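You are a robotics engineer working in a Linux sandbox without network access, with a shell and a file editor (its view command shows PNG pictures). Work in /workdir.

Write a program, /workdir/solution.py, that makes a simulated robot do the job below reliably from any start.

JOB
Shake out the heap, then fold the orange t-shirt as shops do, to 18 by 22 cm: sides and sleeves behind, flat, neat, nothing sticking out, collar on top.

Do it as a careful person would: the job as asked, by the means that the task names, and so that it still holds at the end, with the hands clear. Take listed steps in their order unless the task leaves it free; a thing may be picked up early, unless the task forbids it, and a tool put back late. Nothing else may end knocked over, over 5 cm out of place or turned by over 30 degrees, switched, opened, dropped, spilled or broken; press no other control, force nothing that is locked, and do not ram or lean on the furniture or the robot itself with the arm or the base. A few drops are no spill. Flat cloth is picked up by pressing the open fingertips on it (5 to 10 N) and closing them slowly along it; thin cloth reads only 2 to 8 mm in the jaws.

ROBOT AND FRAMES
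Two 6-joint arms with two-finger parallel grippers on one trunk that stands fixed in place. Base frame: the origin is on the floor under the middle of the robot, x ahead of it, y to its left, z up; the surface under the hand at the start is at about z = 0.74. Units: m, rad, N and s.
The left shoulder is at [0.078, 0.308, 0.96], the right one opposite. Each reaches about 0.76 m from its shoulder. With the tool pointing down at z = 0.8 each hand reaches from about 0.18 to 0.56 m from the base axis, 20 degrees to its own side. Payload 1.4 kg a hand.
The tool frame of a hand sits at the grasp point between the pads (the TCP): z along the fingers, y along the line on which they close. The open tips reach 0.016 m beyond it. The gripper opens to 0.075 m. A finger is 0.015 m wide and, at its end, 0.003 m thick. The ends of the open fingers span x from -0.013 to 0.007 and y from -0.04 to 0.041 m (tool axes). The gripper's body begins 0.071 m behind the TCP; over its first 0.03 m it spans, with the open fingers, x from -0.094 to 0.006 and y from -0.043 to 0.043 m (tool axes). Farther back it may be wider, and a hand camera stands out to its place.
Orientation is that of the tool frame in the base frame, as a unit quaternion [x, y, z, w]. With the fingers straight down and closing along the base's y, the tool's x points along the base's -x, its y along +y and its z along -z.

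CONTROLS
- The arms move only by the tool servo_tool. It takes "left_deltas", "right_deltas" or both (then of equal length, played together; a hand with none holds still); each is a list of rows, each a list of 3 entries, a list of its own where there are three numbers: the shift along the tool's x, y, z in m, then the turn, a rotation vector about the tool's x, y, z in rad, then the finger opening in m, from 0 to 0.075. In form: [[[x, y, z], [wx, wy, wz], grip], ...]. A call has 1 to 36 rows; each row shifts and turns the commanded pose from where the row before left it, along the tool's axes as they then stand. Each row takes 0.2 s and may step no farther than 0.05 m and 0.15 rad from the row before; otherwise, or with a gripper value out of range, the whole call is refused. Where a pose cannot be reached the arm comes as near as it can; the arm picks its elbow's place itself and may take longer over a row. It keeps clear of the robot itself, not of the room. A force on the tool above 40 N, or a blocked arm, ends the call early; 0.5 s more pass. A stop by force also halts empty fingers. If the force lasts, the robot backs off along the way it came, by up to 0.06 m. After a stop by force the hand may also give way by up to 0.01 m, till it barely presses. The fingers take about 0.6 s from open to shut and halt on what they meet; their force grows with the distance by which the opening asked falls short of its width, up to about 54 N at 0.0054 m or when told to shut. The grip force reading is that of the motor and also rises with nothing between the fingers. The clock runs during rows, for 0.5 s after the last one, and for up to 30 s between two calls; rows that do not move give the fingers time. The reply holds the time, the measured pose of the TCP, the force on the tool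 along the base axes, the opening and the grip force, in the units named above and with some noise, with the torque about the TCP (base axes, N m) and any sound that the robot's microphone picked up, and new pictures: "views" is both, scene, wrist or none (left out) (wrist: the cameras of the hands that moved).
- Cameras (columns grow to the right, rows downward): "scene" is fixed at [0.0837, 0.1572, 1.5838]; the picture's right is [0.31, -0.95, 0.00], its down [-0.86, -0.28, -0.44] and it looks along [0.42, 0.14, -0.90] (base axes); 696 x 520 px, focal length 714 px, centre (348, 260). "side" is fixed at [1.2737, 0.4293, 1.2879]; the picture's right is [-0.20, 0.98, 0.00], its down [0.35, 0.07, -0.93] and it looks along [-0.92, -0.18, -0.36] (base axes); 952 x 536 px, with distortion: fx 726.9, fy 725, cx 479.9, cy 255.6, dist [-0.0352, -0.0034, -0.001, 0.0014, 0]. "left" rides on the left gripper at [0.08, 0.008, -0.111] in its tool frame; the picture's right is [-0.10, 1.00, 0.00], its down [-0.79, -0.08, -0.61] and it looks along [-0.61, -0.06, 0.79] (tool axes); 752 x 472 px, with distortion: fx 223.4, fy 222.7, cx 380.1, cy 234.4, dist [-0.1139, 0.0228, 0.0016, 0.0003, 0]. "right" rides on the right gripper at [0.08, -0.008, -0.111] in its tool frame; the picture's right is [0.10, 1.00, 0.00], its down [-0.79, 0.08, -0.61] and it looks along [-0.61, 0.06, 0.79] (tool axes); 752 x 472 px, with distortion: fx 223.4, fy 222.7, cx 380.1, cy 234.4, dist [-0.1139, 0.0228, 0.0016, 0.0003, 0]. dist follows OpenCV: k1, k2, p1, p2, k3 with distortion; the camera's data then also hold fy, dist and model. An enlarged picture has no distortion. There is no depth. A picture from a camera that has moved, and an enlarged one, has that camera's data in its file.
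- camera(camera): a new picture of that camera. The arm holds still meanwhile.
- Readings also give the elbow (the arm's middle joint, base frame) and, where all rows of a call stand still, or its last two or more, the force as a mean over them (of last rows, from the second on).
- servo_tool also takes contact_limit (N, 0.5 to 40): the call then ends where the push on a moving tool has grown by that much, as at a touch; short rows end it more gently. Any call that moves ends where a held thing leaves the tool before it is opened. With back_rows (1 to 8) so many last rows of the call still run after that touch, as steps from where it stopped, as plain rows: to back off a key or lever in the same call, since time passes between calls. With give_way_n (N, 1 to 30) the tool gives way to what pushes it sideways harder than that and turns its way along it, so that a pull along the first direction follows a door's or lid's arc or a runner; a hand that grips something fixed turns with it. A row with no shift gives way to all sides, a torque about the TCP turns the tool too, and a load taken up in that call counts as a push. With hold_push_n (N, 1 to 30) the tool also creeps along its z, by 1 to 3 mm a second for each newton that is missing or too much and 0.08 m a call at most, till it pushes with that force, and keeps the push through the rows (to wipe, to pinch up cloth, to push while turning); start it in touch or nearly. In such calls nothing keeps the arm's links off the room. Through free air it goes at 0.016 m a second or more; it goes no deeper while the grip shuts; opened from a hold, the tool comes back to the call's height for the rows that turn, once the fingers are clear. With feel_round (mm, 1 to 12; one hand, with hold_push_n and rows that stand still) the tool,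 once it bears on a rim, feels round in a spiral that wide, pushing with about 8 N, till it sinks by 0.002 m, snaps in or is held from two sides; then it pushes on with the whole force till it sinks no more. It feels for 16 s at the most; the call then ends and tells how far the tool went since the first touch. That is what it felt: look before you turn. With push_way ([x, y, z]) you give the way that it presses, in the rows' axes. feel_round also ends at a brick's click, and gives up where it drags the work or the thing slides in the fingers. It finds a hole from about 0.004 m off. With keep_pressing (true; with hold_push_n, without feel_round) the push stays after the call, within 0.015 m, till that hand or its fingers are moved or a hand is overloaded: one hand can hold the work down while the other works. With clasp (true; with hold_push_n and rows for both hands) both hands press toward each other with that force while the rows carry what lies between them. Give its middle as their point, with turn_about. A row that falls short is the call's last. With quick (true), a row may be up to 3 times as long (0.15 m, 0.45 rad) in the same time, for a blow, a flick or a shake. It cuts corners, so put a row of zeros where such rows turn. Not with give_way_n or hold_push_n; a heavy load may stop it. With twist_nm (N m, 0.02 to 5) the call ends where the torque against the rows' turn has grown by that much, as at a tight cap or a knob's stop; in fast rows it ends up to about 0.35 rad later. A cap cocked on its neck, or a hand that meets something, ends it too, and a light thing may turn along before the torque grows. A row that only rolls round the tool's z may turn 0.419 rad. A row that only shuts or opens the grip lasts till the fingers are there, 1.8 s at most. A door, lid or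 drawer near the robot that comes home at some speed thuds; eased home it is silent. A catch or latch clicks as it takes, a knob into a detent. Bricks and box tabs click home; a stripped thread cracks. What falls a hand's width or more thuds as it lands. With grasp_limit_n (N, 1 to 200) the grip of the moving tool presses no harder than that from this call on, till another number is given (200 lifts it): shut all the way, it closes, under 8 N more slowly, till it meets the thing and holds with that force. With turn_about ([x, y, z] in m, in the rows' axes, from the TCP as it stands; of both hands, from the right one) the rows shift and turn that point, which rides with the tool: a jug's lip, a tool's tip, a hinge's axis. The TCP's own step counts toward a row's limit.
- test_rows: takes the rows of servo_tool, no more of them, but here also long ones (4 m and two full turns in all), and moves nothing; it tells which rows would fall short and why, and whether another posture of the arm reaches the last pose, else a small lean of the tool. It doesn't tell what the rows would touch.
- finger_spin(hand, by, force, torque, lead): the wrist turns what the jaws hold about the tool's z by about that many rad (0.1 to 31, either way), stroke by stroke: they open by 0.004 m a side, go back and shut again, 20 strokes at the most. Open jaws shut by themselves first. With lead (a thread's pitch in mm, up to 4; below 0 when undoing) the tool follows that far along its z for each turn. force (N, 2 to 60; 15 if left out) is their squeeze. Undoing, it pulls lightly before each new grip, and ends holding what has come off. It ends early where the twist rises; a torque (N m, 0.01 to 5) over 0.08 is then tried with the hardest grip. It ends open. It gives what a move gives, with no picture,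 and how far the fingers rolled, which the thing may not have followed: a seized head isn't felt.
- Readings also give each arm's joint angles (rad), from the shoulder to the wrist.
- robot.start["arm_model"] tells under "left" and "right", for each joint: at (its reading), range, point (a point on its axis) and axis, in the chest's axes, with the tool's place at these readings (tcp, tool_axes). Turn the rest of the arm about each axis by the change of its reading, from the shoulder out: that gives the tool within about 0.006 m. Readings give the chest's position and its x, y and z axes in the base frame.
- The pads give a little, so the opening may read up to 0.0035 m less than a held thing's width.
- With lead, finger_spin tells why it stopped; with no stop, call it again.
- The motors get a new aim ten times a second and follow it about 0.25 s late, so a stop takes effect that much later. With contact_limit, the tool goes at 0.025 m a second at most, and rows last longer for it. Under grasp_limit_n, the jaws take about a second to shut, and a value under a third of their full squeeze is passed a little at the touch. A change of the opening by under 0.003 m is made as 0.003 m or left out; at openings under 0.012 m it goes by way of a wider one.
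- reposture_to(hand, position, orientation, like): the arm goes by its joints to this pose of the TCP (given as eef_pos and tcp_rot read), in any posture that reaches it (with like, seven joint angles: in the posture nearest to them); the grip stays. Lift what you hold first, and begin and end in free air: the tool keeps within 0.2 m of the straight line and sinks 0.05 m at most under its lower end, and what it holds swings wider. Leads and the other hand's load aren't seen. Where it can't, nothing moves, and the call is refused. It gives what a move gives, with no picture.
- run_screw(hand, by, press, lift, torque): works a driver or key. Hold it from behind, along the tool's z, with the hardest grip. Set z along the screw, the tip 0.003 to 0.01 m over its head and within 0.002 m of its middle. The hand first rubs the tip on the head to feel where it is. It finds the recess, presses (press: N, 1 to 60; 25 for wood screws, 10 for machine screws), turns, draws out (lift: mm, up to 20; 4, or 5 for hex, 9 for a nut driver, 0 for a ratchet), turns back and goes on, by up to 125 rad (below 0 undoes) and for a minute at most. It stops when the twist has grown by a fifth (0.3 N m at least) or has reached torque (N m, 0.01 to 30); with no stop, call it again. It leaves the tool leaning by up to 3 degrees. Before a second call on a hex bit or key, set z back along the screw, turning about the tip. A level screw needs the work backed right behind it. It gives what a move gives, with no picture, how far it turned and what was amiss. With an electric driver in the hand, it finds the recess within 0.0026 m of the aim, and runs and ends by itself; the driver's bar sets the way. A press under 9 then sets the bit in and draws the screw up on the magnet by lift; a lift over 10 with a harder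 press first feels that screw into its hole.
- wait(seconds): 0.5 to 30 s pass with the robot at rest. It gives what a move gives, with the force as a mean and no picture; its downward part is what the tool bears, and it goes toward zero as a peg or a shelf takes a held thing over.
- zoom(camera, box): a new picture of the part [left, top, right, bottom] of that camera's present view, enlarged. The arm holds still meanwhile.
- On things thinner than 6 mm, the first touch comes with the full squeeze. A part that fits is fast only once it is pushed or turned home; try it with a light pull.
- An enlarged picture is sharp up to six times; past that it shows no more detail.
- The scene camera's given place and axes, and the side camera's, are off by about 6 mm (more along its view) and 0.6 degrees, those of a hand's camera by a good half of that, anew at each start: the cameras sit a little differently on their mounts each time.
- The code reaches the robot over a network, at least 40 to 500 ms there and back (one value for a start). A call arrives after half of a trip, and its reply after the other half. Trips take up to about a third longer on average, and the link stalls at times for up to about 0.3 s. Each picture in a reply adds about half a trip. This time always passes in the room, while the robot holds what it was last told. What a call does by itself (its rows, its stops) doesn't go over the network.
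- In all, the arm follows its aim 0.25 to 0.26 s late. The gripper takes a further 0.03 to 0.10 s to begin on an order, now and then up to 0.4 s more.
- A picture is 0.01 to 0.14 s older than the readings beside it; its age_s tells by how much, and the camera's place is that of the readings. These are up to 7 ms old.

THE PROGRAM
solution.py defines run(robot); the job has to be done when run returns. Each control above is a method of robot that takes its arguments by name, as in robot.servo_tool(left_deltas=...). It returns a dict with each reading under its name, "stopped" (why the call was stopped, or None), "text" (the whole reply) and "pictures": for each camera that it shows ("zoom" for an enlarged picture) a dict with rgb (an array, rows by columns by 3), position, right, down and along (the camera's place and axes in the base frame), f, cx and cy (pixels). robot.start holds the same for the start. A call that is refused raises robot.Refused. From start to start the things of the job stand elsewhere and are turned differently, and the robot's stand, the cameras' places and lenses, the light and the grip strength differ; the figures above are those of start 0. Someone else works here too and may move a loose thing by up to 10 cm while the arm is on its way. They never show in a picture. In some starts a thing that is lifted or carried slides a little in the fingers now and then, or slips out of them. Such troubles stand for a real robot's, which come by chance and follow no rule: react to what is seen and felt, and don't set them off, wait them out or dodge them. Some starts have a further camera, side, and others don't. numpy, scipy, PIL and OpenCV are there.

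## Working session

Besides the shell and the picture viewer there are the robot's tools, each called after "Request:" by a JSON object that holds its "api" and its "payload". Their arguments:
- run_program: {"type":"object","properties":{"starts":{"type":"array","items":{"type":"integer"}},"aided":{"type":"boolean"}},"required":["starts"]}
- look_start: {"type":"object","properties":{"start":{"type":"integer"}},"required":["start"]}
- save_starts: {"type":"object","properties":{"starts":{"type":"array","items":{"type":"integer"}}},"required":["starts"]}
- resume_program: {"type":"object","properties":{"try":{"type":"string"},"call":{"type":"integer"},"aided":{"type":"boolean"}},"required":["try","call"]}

Start 0 reads:
t: 0.0
left_eef_pos: [0.2792, 0.4175, 1.0232]
left_tcp_rot: [0.0, 1.0, 0.003, -0.001]
left_ft_force: [-0.5, 0.3, -0.9]
left_wrist_torque: [0.03, -0.01, 0.01]
left_width: 0.0751
left_finger_force: 0.0
left_joint angles: [-0.417, 0.072, 0.0, 1.58, 1.491, 1.576, -0.417]
left_elbow: [0.0959, 0.316, 1.2231]
right_eef_pos: [0.2717, 0.0239, 0.9813]
right_tcp_rot: [-0.003, 1.0, -0.003, 0.0]
right_ft_force: [-0.1, 0.0, -0.9]
right_wrist_torque: [0.0, 0.01, -0.01]
right_width: 0.0751
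right_finger_force: 0.0
right_joint angles: [0.904, 0.579, 0.0, 1.068, 1.497, 1.574, 0.899]
right_elbow: [0.162, -0.1711, 1.1811]
chest position: [-0.0001, -0.0, 0.9599]
chest axes: [[1.0, 0.0, 0.0], [0.0, 1.0, 0.0], [0.0, 0.0, 1.0]]
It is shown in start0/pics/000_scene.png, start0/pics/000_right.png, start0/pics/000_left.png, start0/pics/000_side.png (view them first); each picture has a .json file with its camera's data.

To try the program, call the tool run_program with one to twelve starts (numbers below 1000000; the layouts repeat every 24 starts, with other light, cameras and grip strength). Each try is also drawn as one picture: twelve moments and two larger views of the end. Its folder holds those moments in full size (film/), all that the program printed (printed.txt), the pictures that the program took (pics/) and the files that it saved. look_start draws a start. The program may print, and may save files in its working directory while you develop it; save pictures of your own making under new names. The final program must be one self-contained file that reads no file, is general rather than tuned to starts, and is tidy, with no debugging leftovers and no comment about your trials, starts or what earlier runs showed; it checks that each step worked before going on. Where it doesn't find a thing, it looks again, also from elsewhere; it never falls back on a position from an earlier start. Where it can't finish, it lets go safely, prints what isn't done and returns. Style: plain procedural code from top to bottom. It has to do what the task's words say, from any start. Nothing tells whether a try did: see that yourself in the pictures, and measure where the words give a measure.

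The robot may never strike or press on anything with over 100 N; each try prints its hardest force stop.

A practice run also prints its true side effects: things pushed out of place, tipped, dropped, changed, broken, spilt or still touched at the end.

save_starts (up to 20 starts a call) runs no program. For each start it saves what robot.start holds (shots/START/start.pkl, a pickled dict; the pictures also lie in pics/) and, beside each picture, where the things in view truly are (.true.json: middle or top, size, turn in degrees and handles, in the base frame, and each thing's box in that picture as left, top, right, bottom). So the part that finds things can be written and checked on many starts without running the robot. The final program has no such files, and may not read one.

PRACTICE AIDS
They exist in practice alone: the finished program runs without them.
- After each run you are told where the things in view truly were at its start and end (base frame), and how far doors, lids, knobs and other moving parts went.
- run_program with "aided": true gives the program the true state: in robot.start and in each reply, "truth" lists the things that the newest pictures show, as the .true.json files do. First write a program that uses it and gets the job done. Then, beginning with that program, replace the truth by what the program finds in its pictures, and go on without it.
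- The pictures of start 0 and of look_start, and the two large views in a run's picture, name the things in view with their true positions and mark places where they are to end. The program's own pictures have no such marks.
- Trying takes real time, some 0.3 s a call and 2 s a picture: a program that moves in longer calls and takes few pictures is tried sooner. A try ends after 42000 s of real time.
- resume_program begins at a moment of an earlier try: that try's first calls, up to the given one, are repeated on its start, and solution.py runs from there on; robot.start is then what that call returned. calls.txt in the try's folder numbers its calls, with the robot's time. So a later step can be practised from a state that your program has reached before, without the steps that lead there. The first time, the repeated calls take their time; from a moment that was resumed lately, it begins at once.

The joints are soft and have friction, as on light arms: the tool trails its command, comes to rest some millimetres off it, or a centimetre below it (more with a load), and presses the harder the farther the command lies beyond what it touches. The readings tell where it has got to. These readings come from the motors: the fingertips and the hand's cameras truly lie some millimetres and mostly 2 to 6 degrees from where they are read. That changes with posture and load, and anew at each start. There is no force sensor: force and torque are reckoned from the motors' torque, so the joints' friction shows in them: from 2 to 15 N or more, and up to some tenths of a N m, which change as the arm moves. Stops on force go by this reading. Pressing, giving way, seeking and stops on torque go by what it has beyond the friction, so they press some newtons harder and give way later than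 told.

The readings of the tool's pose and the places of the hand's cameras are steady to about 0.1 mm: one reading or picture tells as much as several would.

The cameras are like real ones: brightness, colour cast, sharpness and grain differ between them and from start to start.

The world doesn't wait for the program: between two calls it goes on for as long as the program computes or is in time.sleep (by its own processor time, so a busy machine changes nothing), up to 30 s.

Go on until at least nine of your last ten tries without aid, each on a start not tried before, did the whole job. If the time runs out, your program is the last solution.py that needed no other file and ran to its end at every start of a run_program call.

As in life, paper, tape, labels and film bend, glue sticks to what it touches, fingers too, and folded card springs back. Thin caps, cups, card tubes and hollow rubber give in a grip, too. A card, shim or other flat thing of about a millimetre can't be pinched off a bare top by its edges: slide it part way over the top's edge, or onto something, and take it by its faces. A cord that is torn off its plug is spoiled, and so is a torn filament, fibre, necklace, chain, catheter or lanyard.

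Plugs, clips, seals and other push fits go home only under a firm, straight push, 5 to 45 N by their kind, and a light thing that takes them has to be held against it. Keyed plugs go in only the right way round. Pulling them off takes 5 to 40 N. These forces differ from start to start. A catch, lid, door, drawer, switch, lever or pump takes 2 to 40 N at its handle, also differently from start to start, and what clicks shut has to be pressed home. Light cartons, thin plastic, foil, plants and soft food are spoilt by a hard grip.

```bash
cd /workdir; ls -laR . | head -50; cat start0/pics/*.json; nproc; free -g; python3 -c "import sys, numpy, scipy, cv2, PIL; print(sys.version, numpy.__version__, scipy.__version__, cv2.__version__, PIL.__version__)"; pip list 2>/dev/null
```

```text
.:
total 16
drwxr-xr-x  4 agent agent 4096 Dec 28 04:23 .
drwxr-xr-x 22 root  root  4096 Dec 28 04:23 ..
drwxr-xr-x  2 agent agent 4096 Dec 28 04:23 pics
drwxr-xr-x  3 agent agent 4096 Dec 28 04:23 start0

./pics:
total 8
drwxr-xr-x 2 agent agent 4096 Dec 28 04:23 .
drwxr-xr-x 4 agent agent 4096 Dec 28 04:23 ..

./start0:
total 12
drwxr-xr-x 3 agent agent 4096 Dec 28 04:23 .
drwxr-xr-x 4 agent agent 4096 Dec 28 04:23 ..
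drwxr-xr-x 2 agent agent 4096 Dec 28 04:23 pics

./start0/pics:
total 2092
drwxr-xr-x 2 agent agent   4096 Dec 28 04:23 .
drwxr-xr-x 3 agent agent   4096 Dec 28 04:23 ..
-rw-r--r-- 1 agent agent    275 Jan  1  1970 000_left.json
-rw-r--r-- 1 agent agent 549381 Jan  1  1970 000_left.png
-rw-r--r-- 1 agent agent    277 Jan  1  1970 000_right.json
-rw-r--r-- 1 agent agent 442838 Jan  1  1970 000_right.png
-rw-r--r-- 1 agent agent    196 Jan  1  1970 000_scene.json
-rw-r--r-- 1 agent agent 472515 Jan  1  1970 000_scene.png
-rw-r--r-- 1 agent agent    274 Jan  1  1970 000_side.json
-rw-r--r-- 1 agent agent 641983 Jan  1  1970 000_side.png
{"position": [0.1981, 0.424, 1.1347], "right": [0.098, 0.9952, 0.0037], "down": [0.7878, -0.0798, 0.6108], "along": [0.6082, -0.0569, -0.7917], "f": 223.4, "cx": 380.1, "cy": 234.4, "fy": 222.7, "dist": [-0.1139, 0.0228, 0.0016, 0.0003, 0], "model": "radial", "age_s": 0.042}{"position": [0.1911, 0.0161, 1.0929], "right": [-0.1016, 0.9948, -0.0068], "down": [0.7867, 0.0846, 0.6116], "along": [0.6089, 0.0568, -0.7913], "f": 223.4, "cx": 380.1, "cy": 234.4, "fy": 222.7, "dist": [-0.1139, 0.0228, 0.0016, 0.0003, 0], "model": "radial", "age_s": 0.027}{"position": [0.0837, 0.1572, 1.5838], "right": [0.3091, -0.951, 0.0], "down": [-0.8552, -0.2779, -0.4374], "along": [0.416, 0.1352, -0.8993], "f": 714.3, "cx": 348.0, "cy": 260.0, "age_s": 0.051}{"position": [1.2737, 0.4293, 1.2879], "right": [-0.1951, 0.9808, 0.0], "down": [0.3519, 0.07, -0.9334], "along": [-0.9155, -0.1821, -0.3588], "f": 726.9, "cx": 479.9, "cy": 255.6, "fy": 725.0, "dist": [-0.0352, -0.0034, -0.001, 0.0014, 0], "model": "radial", "age_s": 0.03}2
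               total        used        free      shared  buff/cache   available
Mem:               3           0           3           0           0           3
Swap:              0           0           0
3.13.15 (main, Aug  5 2026, 12:25:43) [GCC 15.3.0] 2.3.5 1.16.1 4.12.0 12.3.0
```

View /workdir/start0/pics/000_scene.png

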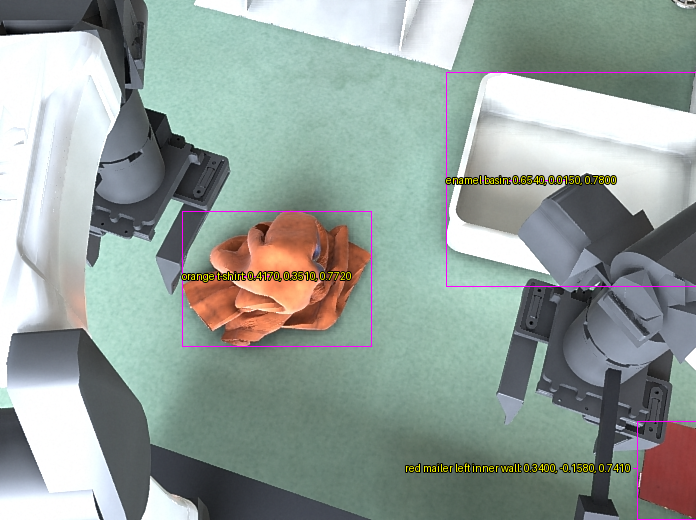

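View /workdir/start0/pics/000_side.png

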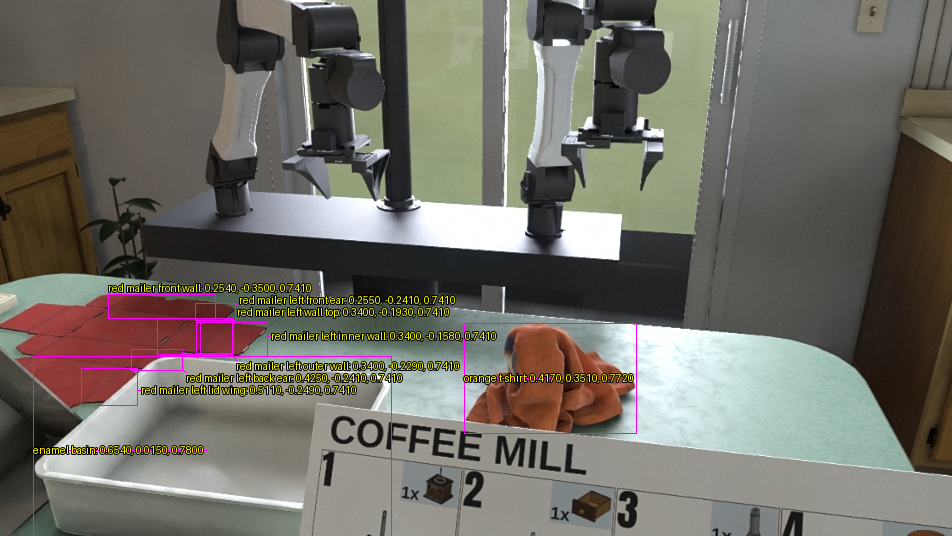

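View /workdir/start0/pics/000_left.png

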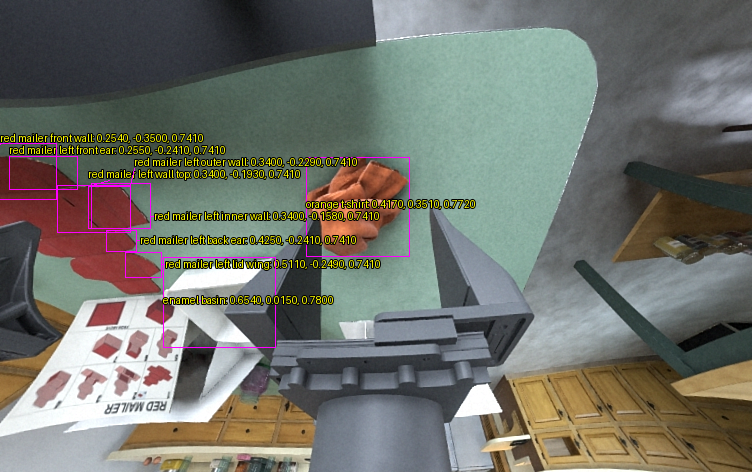

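View /workdir/start0/pics/000_right.png

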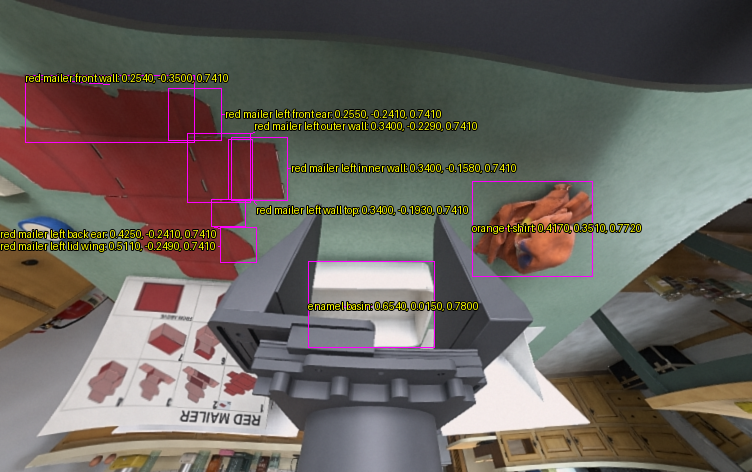

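Request:
{"api": "save_starts", "payload": {"starts": [0,1,2,3,4,5,6,7,8,9,10,11]}}

```text
shots/0: start.pkl, pics/000_scene.true.json, pics/000_right.true.json, pics/000_left.true.json, pics/000_side.true.json
shots/1: start.pkl, pics/000_scene.true.json, pics/000_right.true.json, pics/000_left.true.json, pics/000_side.true.json
shots/2: start.pkl, pics/000_scene.true.json, pics/000_right.true.json, pics/000_left.true.json, pics/000_side.true.json
shots/3: start.pkl, pics/000_scene.true.json, pics/000_right.true.json, pics/000_left.true.json, pics/000_side.true.json
shots/4: start.pkl, pics/000_scene.true.json, pics/000_right.true.json, pics/000_left.true.json, pics/000_side.true.json
shots/5: start.pkl, pics/000_scene.true.json, pics/000_right.true.json, pics/000_left.true.json, pics/000_side.true.json
shots/6: start.pkl, pics/000_scene.true.json, pics/000_right.true.json, pics/000_left.true.json, pics/000_side.true.json
shots/7: start.pkl, pics/000_scene.true.json, pics/000_right.true.json, pics/000_left.true.json, pics/000_side.true.json
shots/8: start.pkl, pics/000_scene.true.json, pics/000_right.true.json, pics/000_left.true.json, pics/000_side.true.json
shots/9: start.pkl, pics/000_scene.true.json, pics/000_right.true.json, pics/000_left.true.json, pics/000_side.true.json
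shots/10: start.pkl, pics/000_scene.true.json, pics/000_right.true.json, pics/000_left.true.json, pics/000_side.true.json
shots/11: start.pkl, pics/000_scene.true.json, pics/000_right.true.json, pics/000_left.true.json, pics/000_side.true.json
```

Request:
{"api": "look_start", "payload": {"start": 1}}

```text
t: 0.0
left_eef_pos: [0.2896, 0.3448, 0.9818]
left_tcp_rot: [0.0, 1.0, 0.003, 0.001]
left_ft_force: [-0.5, 0.2, -1.1]
left_wrist_torque: [0.0, -0.02, -0.01]
left_width: 0.0751
left_finger_force: 0.0
left_joint angles: [-0.161, 0.017, 0.0, 1.801, 1.321, 1.574, -0.161]
left_elbow: [0.0841, 0.304, 1.224]
right_eef_pos: [0.2712, 0.0162, 0.9816]
right_tcp_rot: [-0.003, 1.0, 0.001, -0.003]
right_ft_force: [0.1, -0.3, -0.1]
right_wrist_torque: [0.01, 0.01, 0.05]
right_width: 0.0751
right_finger_force: 0.0
right_joint angles: [0.89, 0.548, 0.0, 1.119, 1.478, 1.566, 0.885]
right_elbow: [0.159, -0.178, 1.1851]
chest position: [-0.0001, 0.0, 0.9602]
chest axes: [[1.0, -0.0002, 0.0], [0.0002, 1.0, 0.0], [0.0, 0.0, 1.0]]
pictures: runs/002_start1/pics/000_scene.png, runs/002_start1/pics/000_right.png, runs/002_start1/pics/000_left.png, runs/002_start1/pics/000_side.png
```

```bash
cd /workdir; cat shots/0/pics/000_scene.true.json; echo; cat shots/1/pics/000_scene.true.json; echo; python3 - <<'E'
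import pickle, numpy as np
s=pickle.load(open('shots/0/start.pkl','rb'))
def show(d,ind=0):
    for k,v in d.items():
        if isinstance(v,dict):
            print(' '*ind,k,':'); show(v,ind+2)
        elif isinstance(v,np.ndarray) and v.size>20: print(' '*ind,k,v.shape,v.dtype)
        else: print(' '*ind,k,repr(v))
show(s)
E
```

```text
{"time_s": 0.0, "things": [{"name": "orange t-shirt", "centre": [0.417, 0.351, 0.772], "corners": [[0.518, 0.3, 0.744], [0.369, 0.468, 0.748], [0.319, 0.395, 0.742], [0.488, 0.251, 0.744]], "top_z": 0.851, "own_corners": [[0.496, 0.355, 0.741], [0.424, 0.346, 0.741], [0.368, 0.449, 0.741], [0.472, 0.274, 0.741]], "lies_open": 0.2, "neck": [0.333, 0.373, 0.745], "box": [182, 211, 371, 346]}, {"name": "red mailer left inner wall", "centre": [0.34, -0.158, 0.741], "handles": [[0.34, -0.134, 0.741]], "moves": "turns", "axis": [1.0, 0.0, 0.0], "pivot": [0.34, -0.19, 0.741], "now": 0.0, "shut_open": [90.0, 0.0], "box": [637, 421, 696, 519]}, {"name": "red mailer left wall top", "centre": [0.34, -0.193, 0.741], "moves": "turns", "axis": [1.0, 0.0, 0.0], "pivot": [0.34, -0.197, 0.741], "now": 0.0, "shut_open": [90.0, 0.0]}, {"name": "red mailer left outer wall", "centre": [0.34, -0.229, 0.741], "moves": "turns", "axis": [1.0, 0.0, 0.0], "pivot": [0.34, -0.262, 0.741], "now": -0.0, "shut_open": [90.0, 0.0]}, {"name": "red mailer left front ear", "centre": [0.255, -0.241, 0.741], "handles": [[0.259, -0.223, 0.741]], "moves": "turns", "axis": [1.0, 0.0, 0.0], "pivot": [0.253, -0.265, 0.741], "now": -0.0, "shut_open": [90.0, 0.0]}, {"name": "red mailer left back ear", "centre": [0.425, -0.241, 0.741], "handles": [[0.421, -0.223, 0.741]], "moves": "turns", "axis": [1.0, 0.0, 0.0], "pivot": [0.427, -0.265, 0.741], "now": 0.0, "shut_open": [90.0,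 0.0]}, {"name": "red mailer left lid wing", "centre": [0.511, -0.249, 0.741], "handles": [[0.522, -0.225, 0.741]], "moves": "turns", "axis": [1.0, 0.0, 0.0], "pivot": [0.51, -0.273, 0.741], "now": 0.0, "shut_open": [90.0, 0.0]}, {"name": "enamel basin", "centre": [0.654, 0.015, 0.78], "size": [0.31, 0.24, 0.08], "yaw": -88.0, "tilt": 0, "foot_top_z": [0.74, 0.82], "box": [446, 72, 696, 286]}, {"name": "red mailer front wall", "centre": [0.254, -0.35, 0.741], "moves": "turns", "axis": [0.0, 1.0, 0.0], "pivot": [0.286, -0.35, 0.741], "now": 0.0, "shut_open": [90.0, 0.0]}]}
{"time_s": 0.0, "things": [{"name": "orange t-shirt", "centre": [0.373, 0.269, 0.772], "corners": [[0.472, 0.225, 0.742], [0.302, 0.369, 0.744], [0.272, 0.32, 0.744], [0.421, 0.152, 0.748]], "top_z": 0.851, "own_corners": [[0.294, 0.265, 0.741], [0.366, 0.274, 0.741], [0.422, 0.171, 0.741], [0.318, 0.346, 0.741]], "lies_open": 0.21, "neck": [0.457, 0.247, 0.745], "box": [318, 168, 501, 321]}, {"name": "red mailer left inner wall", "centre": [0.29, -0.258, 0.741], "handles": [[0.29, -0.234, 0.741]], "moves": "turns", "axis": [1.0, 0.0, 0.0], "pivot": [0.29, -0.29, 0.741], "now": 0.0, "shut_open": [90.0, 0.0]}, {"name": "red mailer left wall top", "centre": [0.29, -0.293, 0.741], "moves": "turns", "axis": [1.0, 0.0, 0.0], "pivot": [0.29, -0.297, 0.741], "now": 0.0, "shut_open": [90.0, 0.0]}, {"name": "red mailer left outer wall", "centre": [0.29, -0.329, 0.741], "moves": "turns", "axis": [1.0, 0.0, 0.0], "pivot": [0.29, -0.362, 0.741], "now": -0.0, "shut_open": [90.0, 0.0]}, {"name": "enamel basin", "centre": [0.627, -0.062, 0.78], "size": [0.31, 0.24, 0.08], "yaw": -95.0, "tilt": 0, "foot_top_z": [0.74, 0.82], "box": [603, 270, 696, 520]}, {"name": "red mailer left front ear", "centre": [0.205, -0.341, 0.741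], "handles": [[0.209, -0.323, 0.741]], "moves": "turns", "axis": [1.0, 0.0, 0.0], "pivot": [0.203, -0.365, 0.741], "now": -0.0, "shut_open": [90.0, 0.0]}, {"name": "red mailer left back ear", "centre": [0.375, -0.341, 0.741], "handles": [[0.371, -0.323, 0.741]], "moves": "turns", "axis": [1.0, 0.0, 0.0], "pivot": [0.377, -0.365, 0.741], "now": 0.0, "shut_open": [90.0, 0.0]}]}
 stopped None
 text 't: 0.0\nleft_eef_pos: [0.2792, 0.4175, 1.0232]\nleft_tcp_rot: [0.0, 1.0, 0.003, -0.001]\nleft_ft_force: [-0.5, 0.3, -0.9]\nleft_wrist_torque: [0.03, -0.01, 0.01]\nleft_width: 0.0751\nleft_finger_force: 0.0\nleft_joint angles: [-0.417, 0.072, 0.0, 1.58, 1.491, 1.576, -0.417]\nleft_elbow: [0.0959, 0.316, 1.2231]\nright_eef_pos: [0.2717, 0.0239, 0.9813]\nright_tcp_rot: [-0.003, 1.0, -0.003, 0.0]\nright_ft_force: [-0.1, 0.0, -0.9]\nright_wrist_torque: [0.0, 0.01, -0.01]\nright_width: 0.0751\nright_finger_force: 0.0\nright_joint angles: [0.904, 0.579, 0.0, 1.068, 1.497, 1.574, 0.899]\nright_elbow: [0.162, -0.1711, 1.1811]\nchest position: [-0.0001, -0.0, 0.9599]\nchest axes: [[1.0, 0.0, 0.0], [0.0, 1.0, 0.0], [0.0, 0.0, 1.0]]'
 t 0.0
 left_eef_pos [0.2792, 0.4175, 1.0232]
 left_tcp_rot [0.0, 1.0, 0.003, -0.001]
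 left_ft_force [-0.5, 0.3, -0.9]
 left_wrist_torque [0.03, -0.01, 0.01]
 left_width 0.0751
 left_finger_force 0.0
 left_joint angles [-0.417, 0.072, 0.0, 1.58, 1.491, 1.576, -0.417]
 left_elbow [0.0959, 0.316, 1.2231]
 right_eef_pos [0.2717, 0.0239, 0.9813]
 right_tcp_rot [-0.003, 1.0, -0.003, 0.0]
 right_ft_force [-0.1, 0.0, -0.9]
 right_wrist_torque [0.0, 0.01, -0.01]
 right_width 0.0751
 right_finger_force 0.0
 right_joint angles [0.904, 0.579, 0.0, 1.068, 1.497, 1.574, 0.899]
 right_elbow [0.162, -0.1711, 1.1811]
 chest position [-0.0001, -0.0, 0.9599]
 chest axes [[1.0, 0.0, 0.0], [0.0, 1.0, 0.0], [0.0, 0.0, 1.0]]
 pictures :
   scene :
     position array([0.0837, 0.1572, 1.5838])
     right array([ 0.3091, -0.951 ,  0.    ])
     down array([-0.8552, -0.2779, -0.4374])
     along array([ 0.416 ,  0.1352, -0.8993])
     f 714.3
     cx 348.0
     cy 260.0
     age_s 0.051
     rgb (520, 696, 3) uint8
   right :
     position array([0.1911, 0.0161, 1.0929])
     right array([-0.1016,  0.9948, -0.0068])
     down array([0.7867, 0.0846, 0.6116])
     along array([ 0.6089,  0.0568, -0.7913])
     f 223.4
     cx 380.1
     cy 234.4
     fy 222.7
     dist array([-0.1139,  0.0228,  0.0016,  0.0003,  0.    ])
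     model 'radial'
     age_s 0.027
     rgb (472, 752, 3) uint8
   left :
     position array([0.1981, 0.424 , 1.1347])
     right array([0.098 , 0.9952, 0.0037])
     down array([ 0.7878, -0.0798,  0.6108])
     along array([ 0.6082, -0.0569, -0.7917])
     f 223.4
     cx 380.1
     cy 234.4
     fy 222.7
     dist array([-0.1139,  0.0228,  0.0016,  0.0003,  0.    ])
     model 'radial'
     age_s 0.042
     rgb (472, 752, 3) uint8
   side :
     position array([1.2737, 0.4293, 1.2879])
     right array([-0.1951,  0.9808,  0.    ])
     down array([ 0.3519,  0.07  , -0.9334])
     along array([-0.9155, -0.1821, -0.3588])
     f 726.9
     cx 479.9
     cy 255.6
     fy 725.0
     dist array([-0.0352, -0.0034, -0.001 ,  0.0014,  0.    ])
     model 'radial'
     age_s 0.03
     rgb (536, 952, 3) uint8
 arm_model :
   left :
     at [-0.41713, 0.07191, 0.0, 1.57865, 1.48964, 1.57586, -0.41678]
     range [[-2.58309, 3.01942], [-1.53589, 2.05949], [0.0, 0.0], [0.03491, 3.05433], [-1.53589, 1.53589], [0.03491, 3.10669], [-2.05949, 2.05949]]
     point [[0.06, 0.3, -0.0409], [0.0783, 0.3081, 0.0], [0.0783, 0.3081, 0.0], [0.0957, 0.3158, 0.2633], [0.3233, 0.4166, 0.3036], [0.3595, 0.4327, 0.2296], [0.3234, 0.4169, 0.1943]]
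     axis [[0.0, 0.0, -1.0], [-0.4051, 0.9143, 0.0], [0.0, 0.0, 0.0], [-0.4051, 0.9143, 0.0], [-0.4051, 0.9143, 0.0], [0.9143, 0.4051, 0.0012], [0.0009, -0.0051, 1.0]]
     slides [False, False, False, False, False, False, False]
     tcp [0.2792, 0.4175, 0.0633]
     tool_axes [[-1.0, -0.0003, 0.0009], [-0.0003, 1.0, 0.0051], [-0.0009, 0.0051, -1.0]]
   right :
     at [0.90426, 0.57997, 0.0, 1.06849, 1.49679, 1.57411, 0.89937]
     range [[-2.58309, 3.01942], [-1.53589, 2.05949], [0.0, 0.0], [0.03491, 3.05433], [-1.53589, 1.53589], [0.03491, 3.10669], [-2.05949, 2.05949]]
     point [[0.06, -0.3, -0.0409], [0.0723, -0.2843, 0.0], [0.0723, -0.2843, 0.0], [0.1618, -0.1705, 0.2208], [0.3157, 0.0251, 0.2616], [0.3399, 0.0559, 0.1875], [0.3155, 0.0247, 0.1523]]
     axis [[0.0, 0.0, 1.0], [-0.786, 0.6182, 0.0], [0.0, 0.0, 0.0], [-0.786, 0.6182, 0.0], [-0.786, 0.6182, 0.0], [-0.6182, -0.786, 0.0039], [0.0002, -0.0051, -1.0]]
     slides [False, False, False, False, False, False, False]
     tcp [0.2716, 0.0238, 0.0213]
     tool_axes [[-1.0, -0.005, -0.0002], [-0.005, 1.0, -0.0051], [0.0002, -0.0051, -1.0]]
```

Request:
{"api": "save_starts", "payload": {"starts": [12,13,14,15,16,17,18,19,20,21,22,23]}}

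```text
shots/12: start.pkl, pics/000_scene.true.json, pics/000_right.true.json, pics/000_left.true.json, pics/000_side.true.json
shots/13: start.pkl, pics/000_scene.true.json, pics/000_right.true.json, pics/000_left.true.json, pics/000_side.true.json
shots/14: start.pkl, pics/000_scene.true.json, pics/000_right.true.json, pics/000_left.true.json, pics/000_side.true.json
shots/15: start.pkl, pics/000_scene.true.json, pics/000_right.true.json, pics/000_left.true.json, pics/000_side.true.json
shots/16: start.pkl, pics/000_scene.true.json, pics/000_right.true.json, pics/000_left.true.json, pics/000_side.true.json
shots/17: start.pkl, pics/000_scene.true.json, pics/000_right.true.json, pics/000_left.true.json, pics/000_side.true.json
shots/18: start.pkl, pics/000_scene.true.json, pics/000_right.true.json, pics/000_left.true.json, pics/000_side.true.json
shots/19: start.pkl, pics/000_scene.true.json, pics/000_right.true.json, pics/000_left.true.json, pics/000_side.true.json
shots/20: start.pkl, pics/000_scene.true.json, pics/000_right.true.json, pics/000_left.true.json, pics/000_side.true.json
shots/21: start.pkl, pics/000_scene.true.json, pics/000_right.true.json, pics/000_left.true.json, pics/000_side.true.json
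shots/22: start.pkl, pics/000_scene.true.json, pics/000_right.true.json, pics/000_left.true.json, pics/000_side.true.json
shots/23: start.pkl, pics/000_scene.true.json, pics/000_right.true.json, pics/000_left.true.json, pics/000_side.true.json
```

```bash
cd /workdir; mkdir -p dev view; python3 - <<'E'
import pickle, numpy as np, json, cv2
np.set_printoptions(precision=3,suppress=True)
ims=[];sides=[]
for i in range(24):
    s=pickle.load(open(f'shots/{i}/start.pkl','rb'))
    p=s['pictures']['scene']
    t=json.load(open(f'shots/{i}/pics/000_scene.true.json'))['things']
    print(i,list(s['pictures']),p['rgb'].shape,p['position'],p['along'],p['right'],p['f'],p.get('dist'), s['chest position'],s['left_eef_pos'],s['right_eef_pos'])
    for x in t:
        if 'shirt' in x['name']: print('    ',x['centre'],x['top_z'],x['lies_open'],x['neck'],x['own_corners'])
        elif 'mailer' not in x['name']: print('       ',x['name'],x['centre'],x.get('size'),x.get('yaw'))
    im=cv2.resize(p['rgb'],(464,347),interpolation=cv2.INTER_AREA)[:,:,::-1].copy()
    cv2.putText(im,str(i),(5,25),0,0.9,(0,255,255),2)
    ims.append(im)
for k in range(2):
    cv2.imwrite(f'view/scenes{k}.png',np.vstack([np.hstack(ims[k*12+r*4:k*12+r*4+4]) for r in range(3)]))
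E
```

```text
0 ['scene', 'right', 'left', 'side'] (520, 696, 3) [0.084 0.157 1.584] [ 0.416  0.135 -0.899] [ 0.309 -0.951  0.   ] 714.3 None [-0.0001, -0.0, 0.9599] [0.2792, 0.4175, 1.0232] [0.2717, 0.0239, 0.9813]
     [0.417, 0.351, 0.772] 0.851 0.2 [0.333, 0.373, 0.745] [[0.496, 0.355, 0.741], [0.424, 0.346, 0.741], [0.368, 0.449, 0.741], [0.472, 0.274, 0.741]]
        enamel basin [0.654, 0.015, 0.78] [0.31, 0.24, 0.08] -88.0
1 ['scene', 'right', 'left', 'side'] (520, 696, 3) [ 0.192 -0.001  1.584] [ 0.122  0.305 -0.944] [ 0.929 -0.37   0.   ] 714.3 None [-0.0001, 0.0, 0.9602] [0.2896, 0.3448, 0.9818] [0.2712, 0.0162, 0.9816]
     [0.373, 0.269, 0.772] 0.851 0.21 [0.457, 0.247, 0.745] [[0.294, 0.265, 0.741], [0.366, 0.274, 0.741], [0.422, 0.171, 0.741], [0.318, 0.346, 0.741]]
        enamel basin [0.627, -0.062, 0.78] [0.31, 0.24, 0.08] -95.0
2 ['scene', 'right', 'left', 'side'] (520, 696, 3) [0.054 0.078 1.599] [ 0.422  0.209 -0.882] [ 0.443 -0.896  0.   ] 714.3 None [-0.0001, 0.0001, 0.96] [0.3027, 0.3888, 1.0156] [0.2729, 0.0167, 0.9823]
     [0.373, 0.369, 0.772] 0.851 0.21 [0.457, 0.347, 0.745] [[0.294, 0.365, 0.741], [0.366, 0.374, 0.741], [0.422, 0.271, 0.741], [0.318, 0.446, 0.741]]
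        enamel basin [0.61, 0.02, 0.78] [0.31, 0.24, 0.08] -79.0
3 ['scene', 'right', 'left', 'side'] (520, 696, 3) [0.198 0.14  1.623] [ 0.172  0.153 -0.973] [ 0.664 -0.748  0.   ] 714.3 None [-0.0001, 0.0001, 0.96] [0.2715, 0.3969, 0.9817] [0.27, 0.0356, 0.9833]
     [0.367, 0.351, 0.772] 0.851 0.2 [0.283, 0.373, 0.745] [[0.446, 0.355, 0.741], [0.374, 0.346, 0.741], [0.318, 0.449, 0.741], [0.422, 0.274, 0.741]]
        enamel basin [0.62, 0.03, 0.78] [0.31, 0.24, 0.08] -86.0
4 ['scene', 'right', 'left', 'side'] (520, 696, 3) [0.207 0.305 1.746] [ 0.217 -0.217 -0.952] [-0.706 -0.708  0.   ] 714.3 None [0.0002, -0.0001, 0.9599] [0.2633, 0.2961, 0.9815] [0.3972, -0.3018, 0.8837]
     [0.367, 0.401, 0.772] 0.851 0.2 [0.283, 0.423, 0.745] [[0.446, 0.405, 0.741], [0.374, 0.396, 0.741], [0.318, 0.499, 0.741], [0.422, 0.324, 0.741]]
5 ['scene', 'right', 'left', 'side'] (520, 696, 3) [0.311 0.302 1.646] [-0.039 -0.03  -0.999] [-0.611  0.792  0.   ] 714.3 None [0.0, 0.0001, 0.9597] [0.2562, 0.3013, 0.9817] [0.2719, 0.0093, 0.9816]
     [0.373, 0.369, 0.772] 0.851 0.21 [0.457, 0.347, 0.745] [[0.294, 0.365, 0.741], [0.366, 0.374, 0.741], [0.422, 0.271, 0.741], [0.318, 0.446, 0.741]]
        enamel basin [0.613, 0.067, 0.78] [0.31, 0.24, 0.08] -92.0
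6 ['scene', 'right', 'left', 'side'] (520, 696, 3) [0.411 0.355 1.59 ] [-0.169 -0.237 -0.957] [-0.814  0.581  0.   ] 714.3 None [0.0001, -0.0001, 0.96] [0.2647, 0.3635, 1.0204] [0.27, 0.0413, 0.9813]
     [0.373, 0.319, 0.772] 0.851 0.21 [0.457, 0.297, 0.745] [[0.294, 0.315, 0.741], [0.366, 0.324, 0.741], [0.422, 0.221, 0.741], [0.318, 0.396, 0.741]]
        enamel basin [0.61, -0.006, 0.78] [0.31, 0.24, 0.08] -83.0
7 ['scene', 'right', 'left', 'side'] (520, 696, 3) [ 0.186 -0.007  1.611] [ 0.124  0.363 -0.923] [ 0.946 -0.323  0.   ] 714.3 None [0.0, -0.0001, 0.9601] [0.2641, 0.3782, 0.9811] [0.2707, 0.0357, 0.9818]
     [0.367, 0.401, 0.772] 0.851 0.2 [0.283, 0.423, 0.745] [[0.446, 0.405, 0.741], [0.374, 0.396, 0.741], [0.318, 0.499, 0.741], [0.422, 0.324, 0.741]]
        enamel basin [0.61, 0.116, 0.78] [0.31, 0.24, 0.08] -80.0
8 ['scene', 'right', 'left', 'side'] (520, 696, 3) [ 0.096 -0.106  1.876] [ 0.202  0.341 -0.918] [ 0.861 -0.509  0.   ] 714.3 None [-0.0, 0.0, 0.9601] [0.3031, 0.4481, 0.9817] [0.2726, 0.0145, 0.9809]
     [0.417, 0.301, 0.772] 0.851 0.2 [0.333, 0.323, 0.745] [[0.496, 0.305, 0.741], [0.424, 0.296, 0.741], [0.368, 0.399, 0.741], [0.472, 0.224, 0.741]]
        enamel basin [0.652, -0.019, 0.78] [0.31, 0.24, 0.08] -93.0
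9 ['scene', 'right', 'left', 'side'] (520, 696, 3) [0.113 0.167 1.6  ] [ 0.296  0.057 -0.953] [ 0.189 -0.982  0.   ] 714.3 None [-0.0, -0.0001, 0.96] [0.2407, 0.3751, 1.0037] [0.2713, -0.0035, 0.9823]
     [0.367, 0.301, 0.772] 0.851 0.2 [0.283, 0.323, 0.745] [[0.446, 0.305, 0.741], [0.374, 0.296, 0.741], [0.318, 0.399, 0.741], [0.422, 0.224, 0.741]]
        enamel basin [0.625, -0.037, 0.78] [0.31, 0.24, 0.08] -95.0
10 ['scene', 'right', 'left', 'side'] (520, 696, 3) [0.268 0.375 1.992] [ 0.037 -0.178 -0.983] [-0.98  -0.202  0.   ] 714.3 None [-0.0, -0.0001, 0.96] [0.2492, 0.3041, 0.9815] [0.2731, 0.0039, 0.9818]
     [0.373, 0.369, 0.772] 0.851 0.21 [0.457, 0.347, 0.745] [[0.294, 0.365, 0.741], [0.366, 0.374, 0.741], [0.422, 0.271, 0.741], [0.318, 0.446, 0.741]]
        enamel basin [0.617, 0.058, 0.78] [0.31, 0.24, 0.08] -98.0
11 ['scene', 'right', 'left', 'side'] (520, 696, 3) [ 0.326 -0.009  1.777] [-0.048  0.101 -0.994] [0.904 0.427 0.   ] 455.8 None [0.0001, 0.0001, 0.9599] [0.2795, 0.434, 0.9816] [0.3972, -0.3016, 0.8839]
     [0.373, 0.319, 0.772] 0.851 0.21 [0.457, 0.297, 0.745] [[0.294, 0.315, 0.741], [0.366, 0.324, 0.741], [0.422, 0.221, 0.741], [0.318, 0.396, 0.741]]
        leaflet [0.679, -0.43, 0.873] [0.42, 0.193, 0.265] -90.0
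12 ['scene', 'right', 'left', 'side'] (520, 696, 3) [0.331 0.153 1.637] [-0.096  0.105 -0.99 ] [0.738 0.675 0.   ] 714.3 None [-0.0001, 0.0, 0.9601] [0.2509, 0.3025, 1.0155] [0.2706, 0.0212, 0.9832]
     [0.373, 0.319, 0.772] 0.851 0.21 [0.457, 0.297, 0.745] [[0.294, 0.315, 0.741], [0.366, 0.324, 0.741], [0.422, 0.221, 0.741], [0.318, 0.396, 0.741]]
        enamel basin [0.593, -0.023, 0.78] [0.31, 0.24, 0.08] -75.0
13 ['scene', 'right', 'left', 'side'] (520, 696, 3) [0.162 0.103 1.595] [ 0.345  0.137 -0.928] [ 0.368 -0.93   0.   ] 714.3 None [0.0001, -0.0001, 0.96] [0.2685, 0.2869, 0.9815] [0.2719, 0.0257, 0.9817]
     [0.473, 0.269, 0.772] 0.851 0.21 [0.557, 0.247, 0.745] [[0.394, 0.265, 0.741], [0.466, 0.274, 0.741], [0.522, 0.171, 0.741], [0.418, 0.346, 0.741]]
14 ['scene', 'right', 'left', 'side'] (520, 696, 3) [0.119 0.061 1.578] [ 0.344  0.224 -0.912] [ 0.547 -0.837  0.   ] 714.3 None [0.0001, -0.0, 0.9599] [0.2751, 0.3258, 0.981] [0.2716, 0.0116, 0.9816]
     [0.423, 0.269, 0.772] 0.851 0.21 [0.507, 0.247, 0.745] [[0.344, 0.265, 0.741], [0.416, 0.274, 0.741], [0.472, 0.171, 0.741], [0.368, 0.346, 0.741]]
        enamel basin [0.646, -0.064, 0.78] [0.31, 0.24, 0.08] -92.0
15 ['scene', 'right', 'left', 'side'] (520, 696, 3) [0.194 0.176 1.611] [ 0.18   0.057 -0.982] [ 0.301 -0.954  0.   ] 714.3 None [-0.0, 0.0001, 0.9598] [0.3142, 0.4232, 0.9817] [0.2717, 0.0047, 0.9821]
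     [0.373, 0.319, 0.772] 0.851 0.21 [0.457, 0.297, 0.745] [[0.294, 0.315, 0.741], [0.366, 0.324, 0.741], [0.422, 0.221, 0.741], [0.318, 0.396, 0.741]]
        enamel basin [0.587, -0.022, 0.78] [0.31, 0.24, 0.08] -90.0
16 ['scene', 'right', 'left', 'side'] (520, 696, 3) [ 0.178 -0.025  1.911] [ 0.139  0.249 -0.959] [ 0.873 -0.488  0.   ] 714.3 None [0.0, 0.0, 0.96] [0.2801, 0.3888, 0.9819] [0.2702, 0.034, 0.9819]
     [0.473, 0.269, 0.772] 0.851 0.21 [0.557, 0.247, 0.745] [[0.394, 0.265, 0.741], [0.466, 0.273, 0.741], [0.522, 0.171, 0.741], [0.418, 0.346, 0.741]]
17 ['scene', 'right', 'left', 'side'] (520, 696, 3) [0.419 0.361 1.586] [-0.169 -0.254 -0.952] [-0.833  0.553  0.   ] 714.3 None [-0.0, -0.0, 0.96] [0.3261, 0.3978, 0.9813] [0.2728, 0.0066, 0.9827]
     [0.373, 0.319, 0.772] 0.851 0.21 [0.457, 0.297, 0.745] [[0.294, 0.315, 0.741], [0.366, 0.324, 0.741], [0.422, 0.221, 0.741], [0.318, 0.396, 0.741]]
        enamel basin [0.618, -0.012, 0.78] [0.31, 0.24, 0.08] -84.0
18 ['scene', 'right', 'left', 'side'] (520, 696, 3) [ 0.287 -0.017  1.602] [-0.019  0.43  -0.903] [0.999 0.044 0.   ] 714.3 None [0.0001, 0.0, 0.9601] [0.2922, 0.3358, 0.9818] [0.2717, 0.0295, 0.9822]
     [0.373, 0.319, 0.772] 0.851 0.21 [0.457, 0.297, 0.745] [[0.294, 0.315, 0.741], [0.366, 0.324, 0.741], [0.422, 0.221, 0.741], [0.318, 0.396, 0.741]]
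        enamel basin [0.631, 0.022, 0.78] [0.31, 0.24, 0.08] -88.0
19 ['scene', 'right', 'left', 'side'] (520, 696, 3) [0.128 0.05  1.603] [ 0.295  0.244 -0.924] [ 0.637 -0.771  0.   ] 714.3 None [-0.0002, -0.0001, 0.9599] [0.2829, 0.3438, 0.9817] [0.2719, 0.0095, 0.9816]
     [0.373, 0.319, 0.772] 0.851 0.21 [0.457, 0.297, 0.745] [[0.294, 0.315, 0.741], [0.366, 0.324, 0.741], [0.422, 0.221, 0.741], [0.318, 0.396, 0.741]]
        enamel basin [0.594, -0.006, 0.78] [0.31, 0.24, 0.08] -78.0
20 ['scene', 'right', 'left', 'side'] (520, 696, 3) [0.448 0.356 1.555] [-0.255 -0.311 -0.916] [-0.773  0.634  0.   ] 714.3 None [0.0, 0.0001, 0.9601] [0.3017, 0.3529, 1.0323] [0.2682, 0.0439, 0.9815]
     [0.367, 0.251, 0.772] 0.851 0.2 [0.283, 0.273, 0.745] [[0.446, 0.255, 0.741], [0.374, 0.246, 0.741], [0.318, 0.349, 0.741], [0.422, 0.174, 0.741]]
        enamel basin [0.616, -0.065, 0.78] [0.31, 0.24, 0.08] -86.0
21 ['scene', 'right', 'left', 'side'] (520, 696, 3) [0.113 0.147 1.586] [ 0.36   0.035 -0.932] [ 0.095 -0.995  0.   ] 714.3 None [0.0001, 0.0001, 0.9598] [0.2986, 0.3128, 1.0247] [0.2711, 0.0118, 0.9828]
     [0.417, 0.251, 0.772] 0.851 0.2 [0.333, 0.273, 0.745] [[0.496, 0.255, 0.741], [0.424, 0.246, 0.741], [0.368, 0.349, 0.741], [0.472, 0.174, 0.741]]
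22 ['scene', 'right', 'left', 'side'] (520, 696, 3) [ 0.07  -0.123  1.886] [ 0.217  0.339 -0.915] [ 0.842 -0.539  0.   ] 714.3 None [-0.0001, 0.0001, 0.9599] [0.2593, 0.3534, 0.9812] [0.2704, 0.0346, 0.9831]
     [0.373, 0.269, 0.772] 0.851 0.21 [0.457, 0.247, 0.745] [[0.294, 0.265, 0.741], [0.366, 0.274, 0.741], [0.422, 0.171, 0.741], [0.318, 0.346, 0.741]]
        enamel basin [0.602, -0.046, 0.78] [0.31, 0.24, 0.08] -76.0
23 ['scene', 'right', 'left', 'side'] (520, 696, 3) [0.176 0.145 1.622] [ 0.233  0.109 -0.967] [ 0.423 -0.906  0.   ] 714.3 None [-0.0001, 0.0, 0.9601] [0.3189, 0.4326, 0.9815] [0.2734, 0.002, 0.9823]
     [0.367, 0.351, 0.772] 0.851 0.2 [0.283, 0.373, 0.745] [[0.446, 0.355, 0.741], [0.374, 0.346, 0.741], [0.318, 0.449, 0.741], [0.422, 0.274, 0.741]]
        enamel basin [0.598, 0.039, 0.78] [0.31, 0.24, 0.08] -81.0
```

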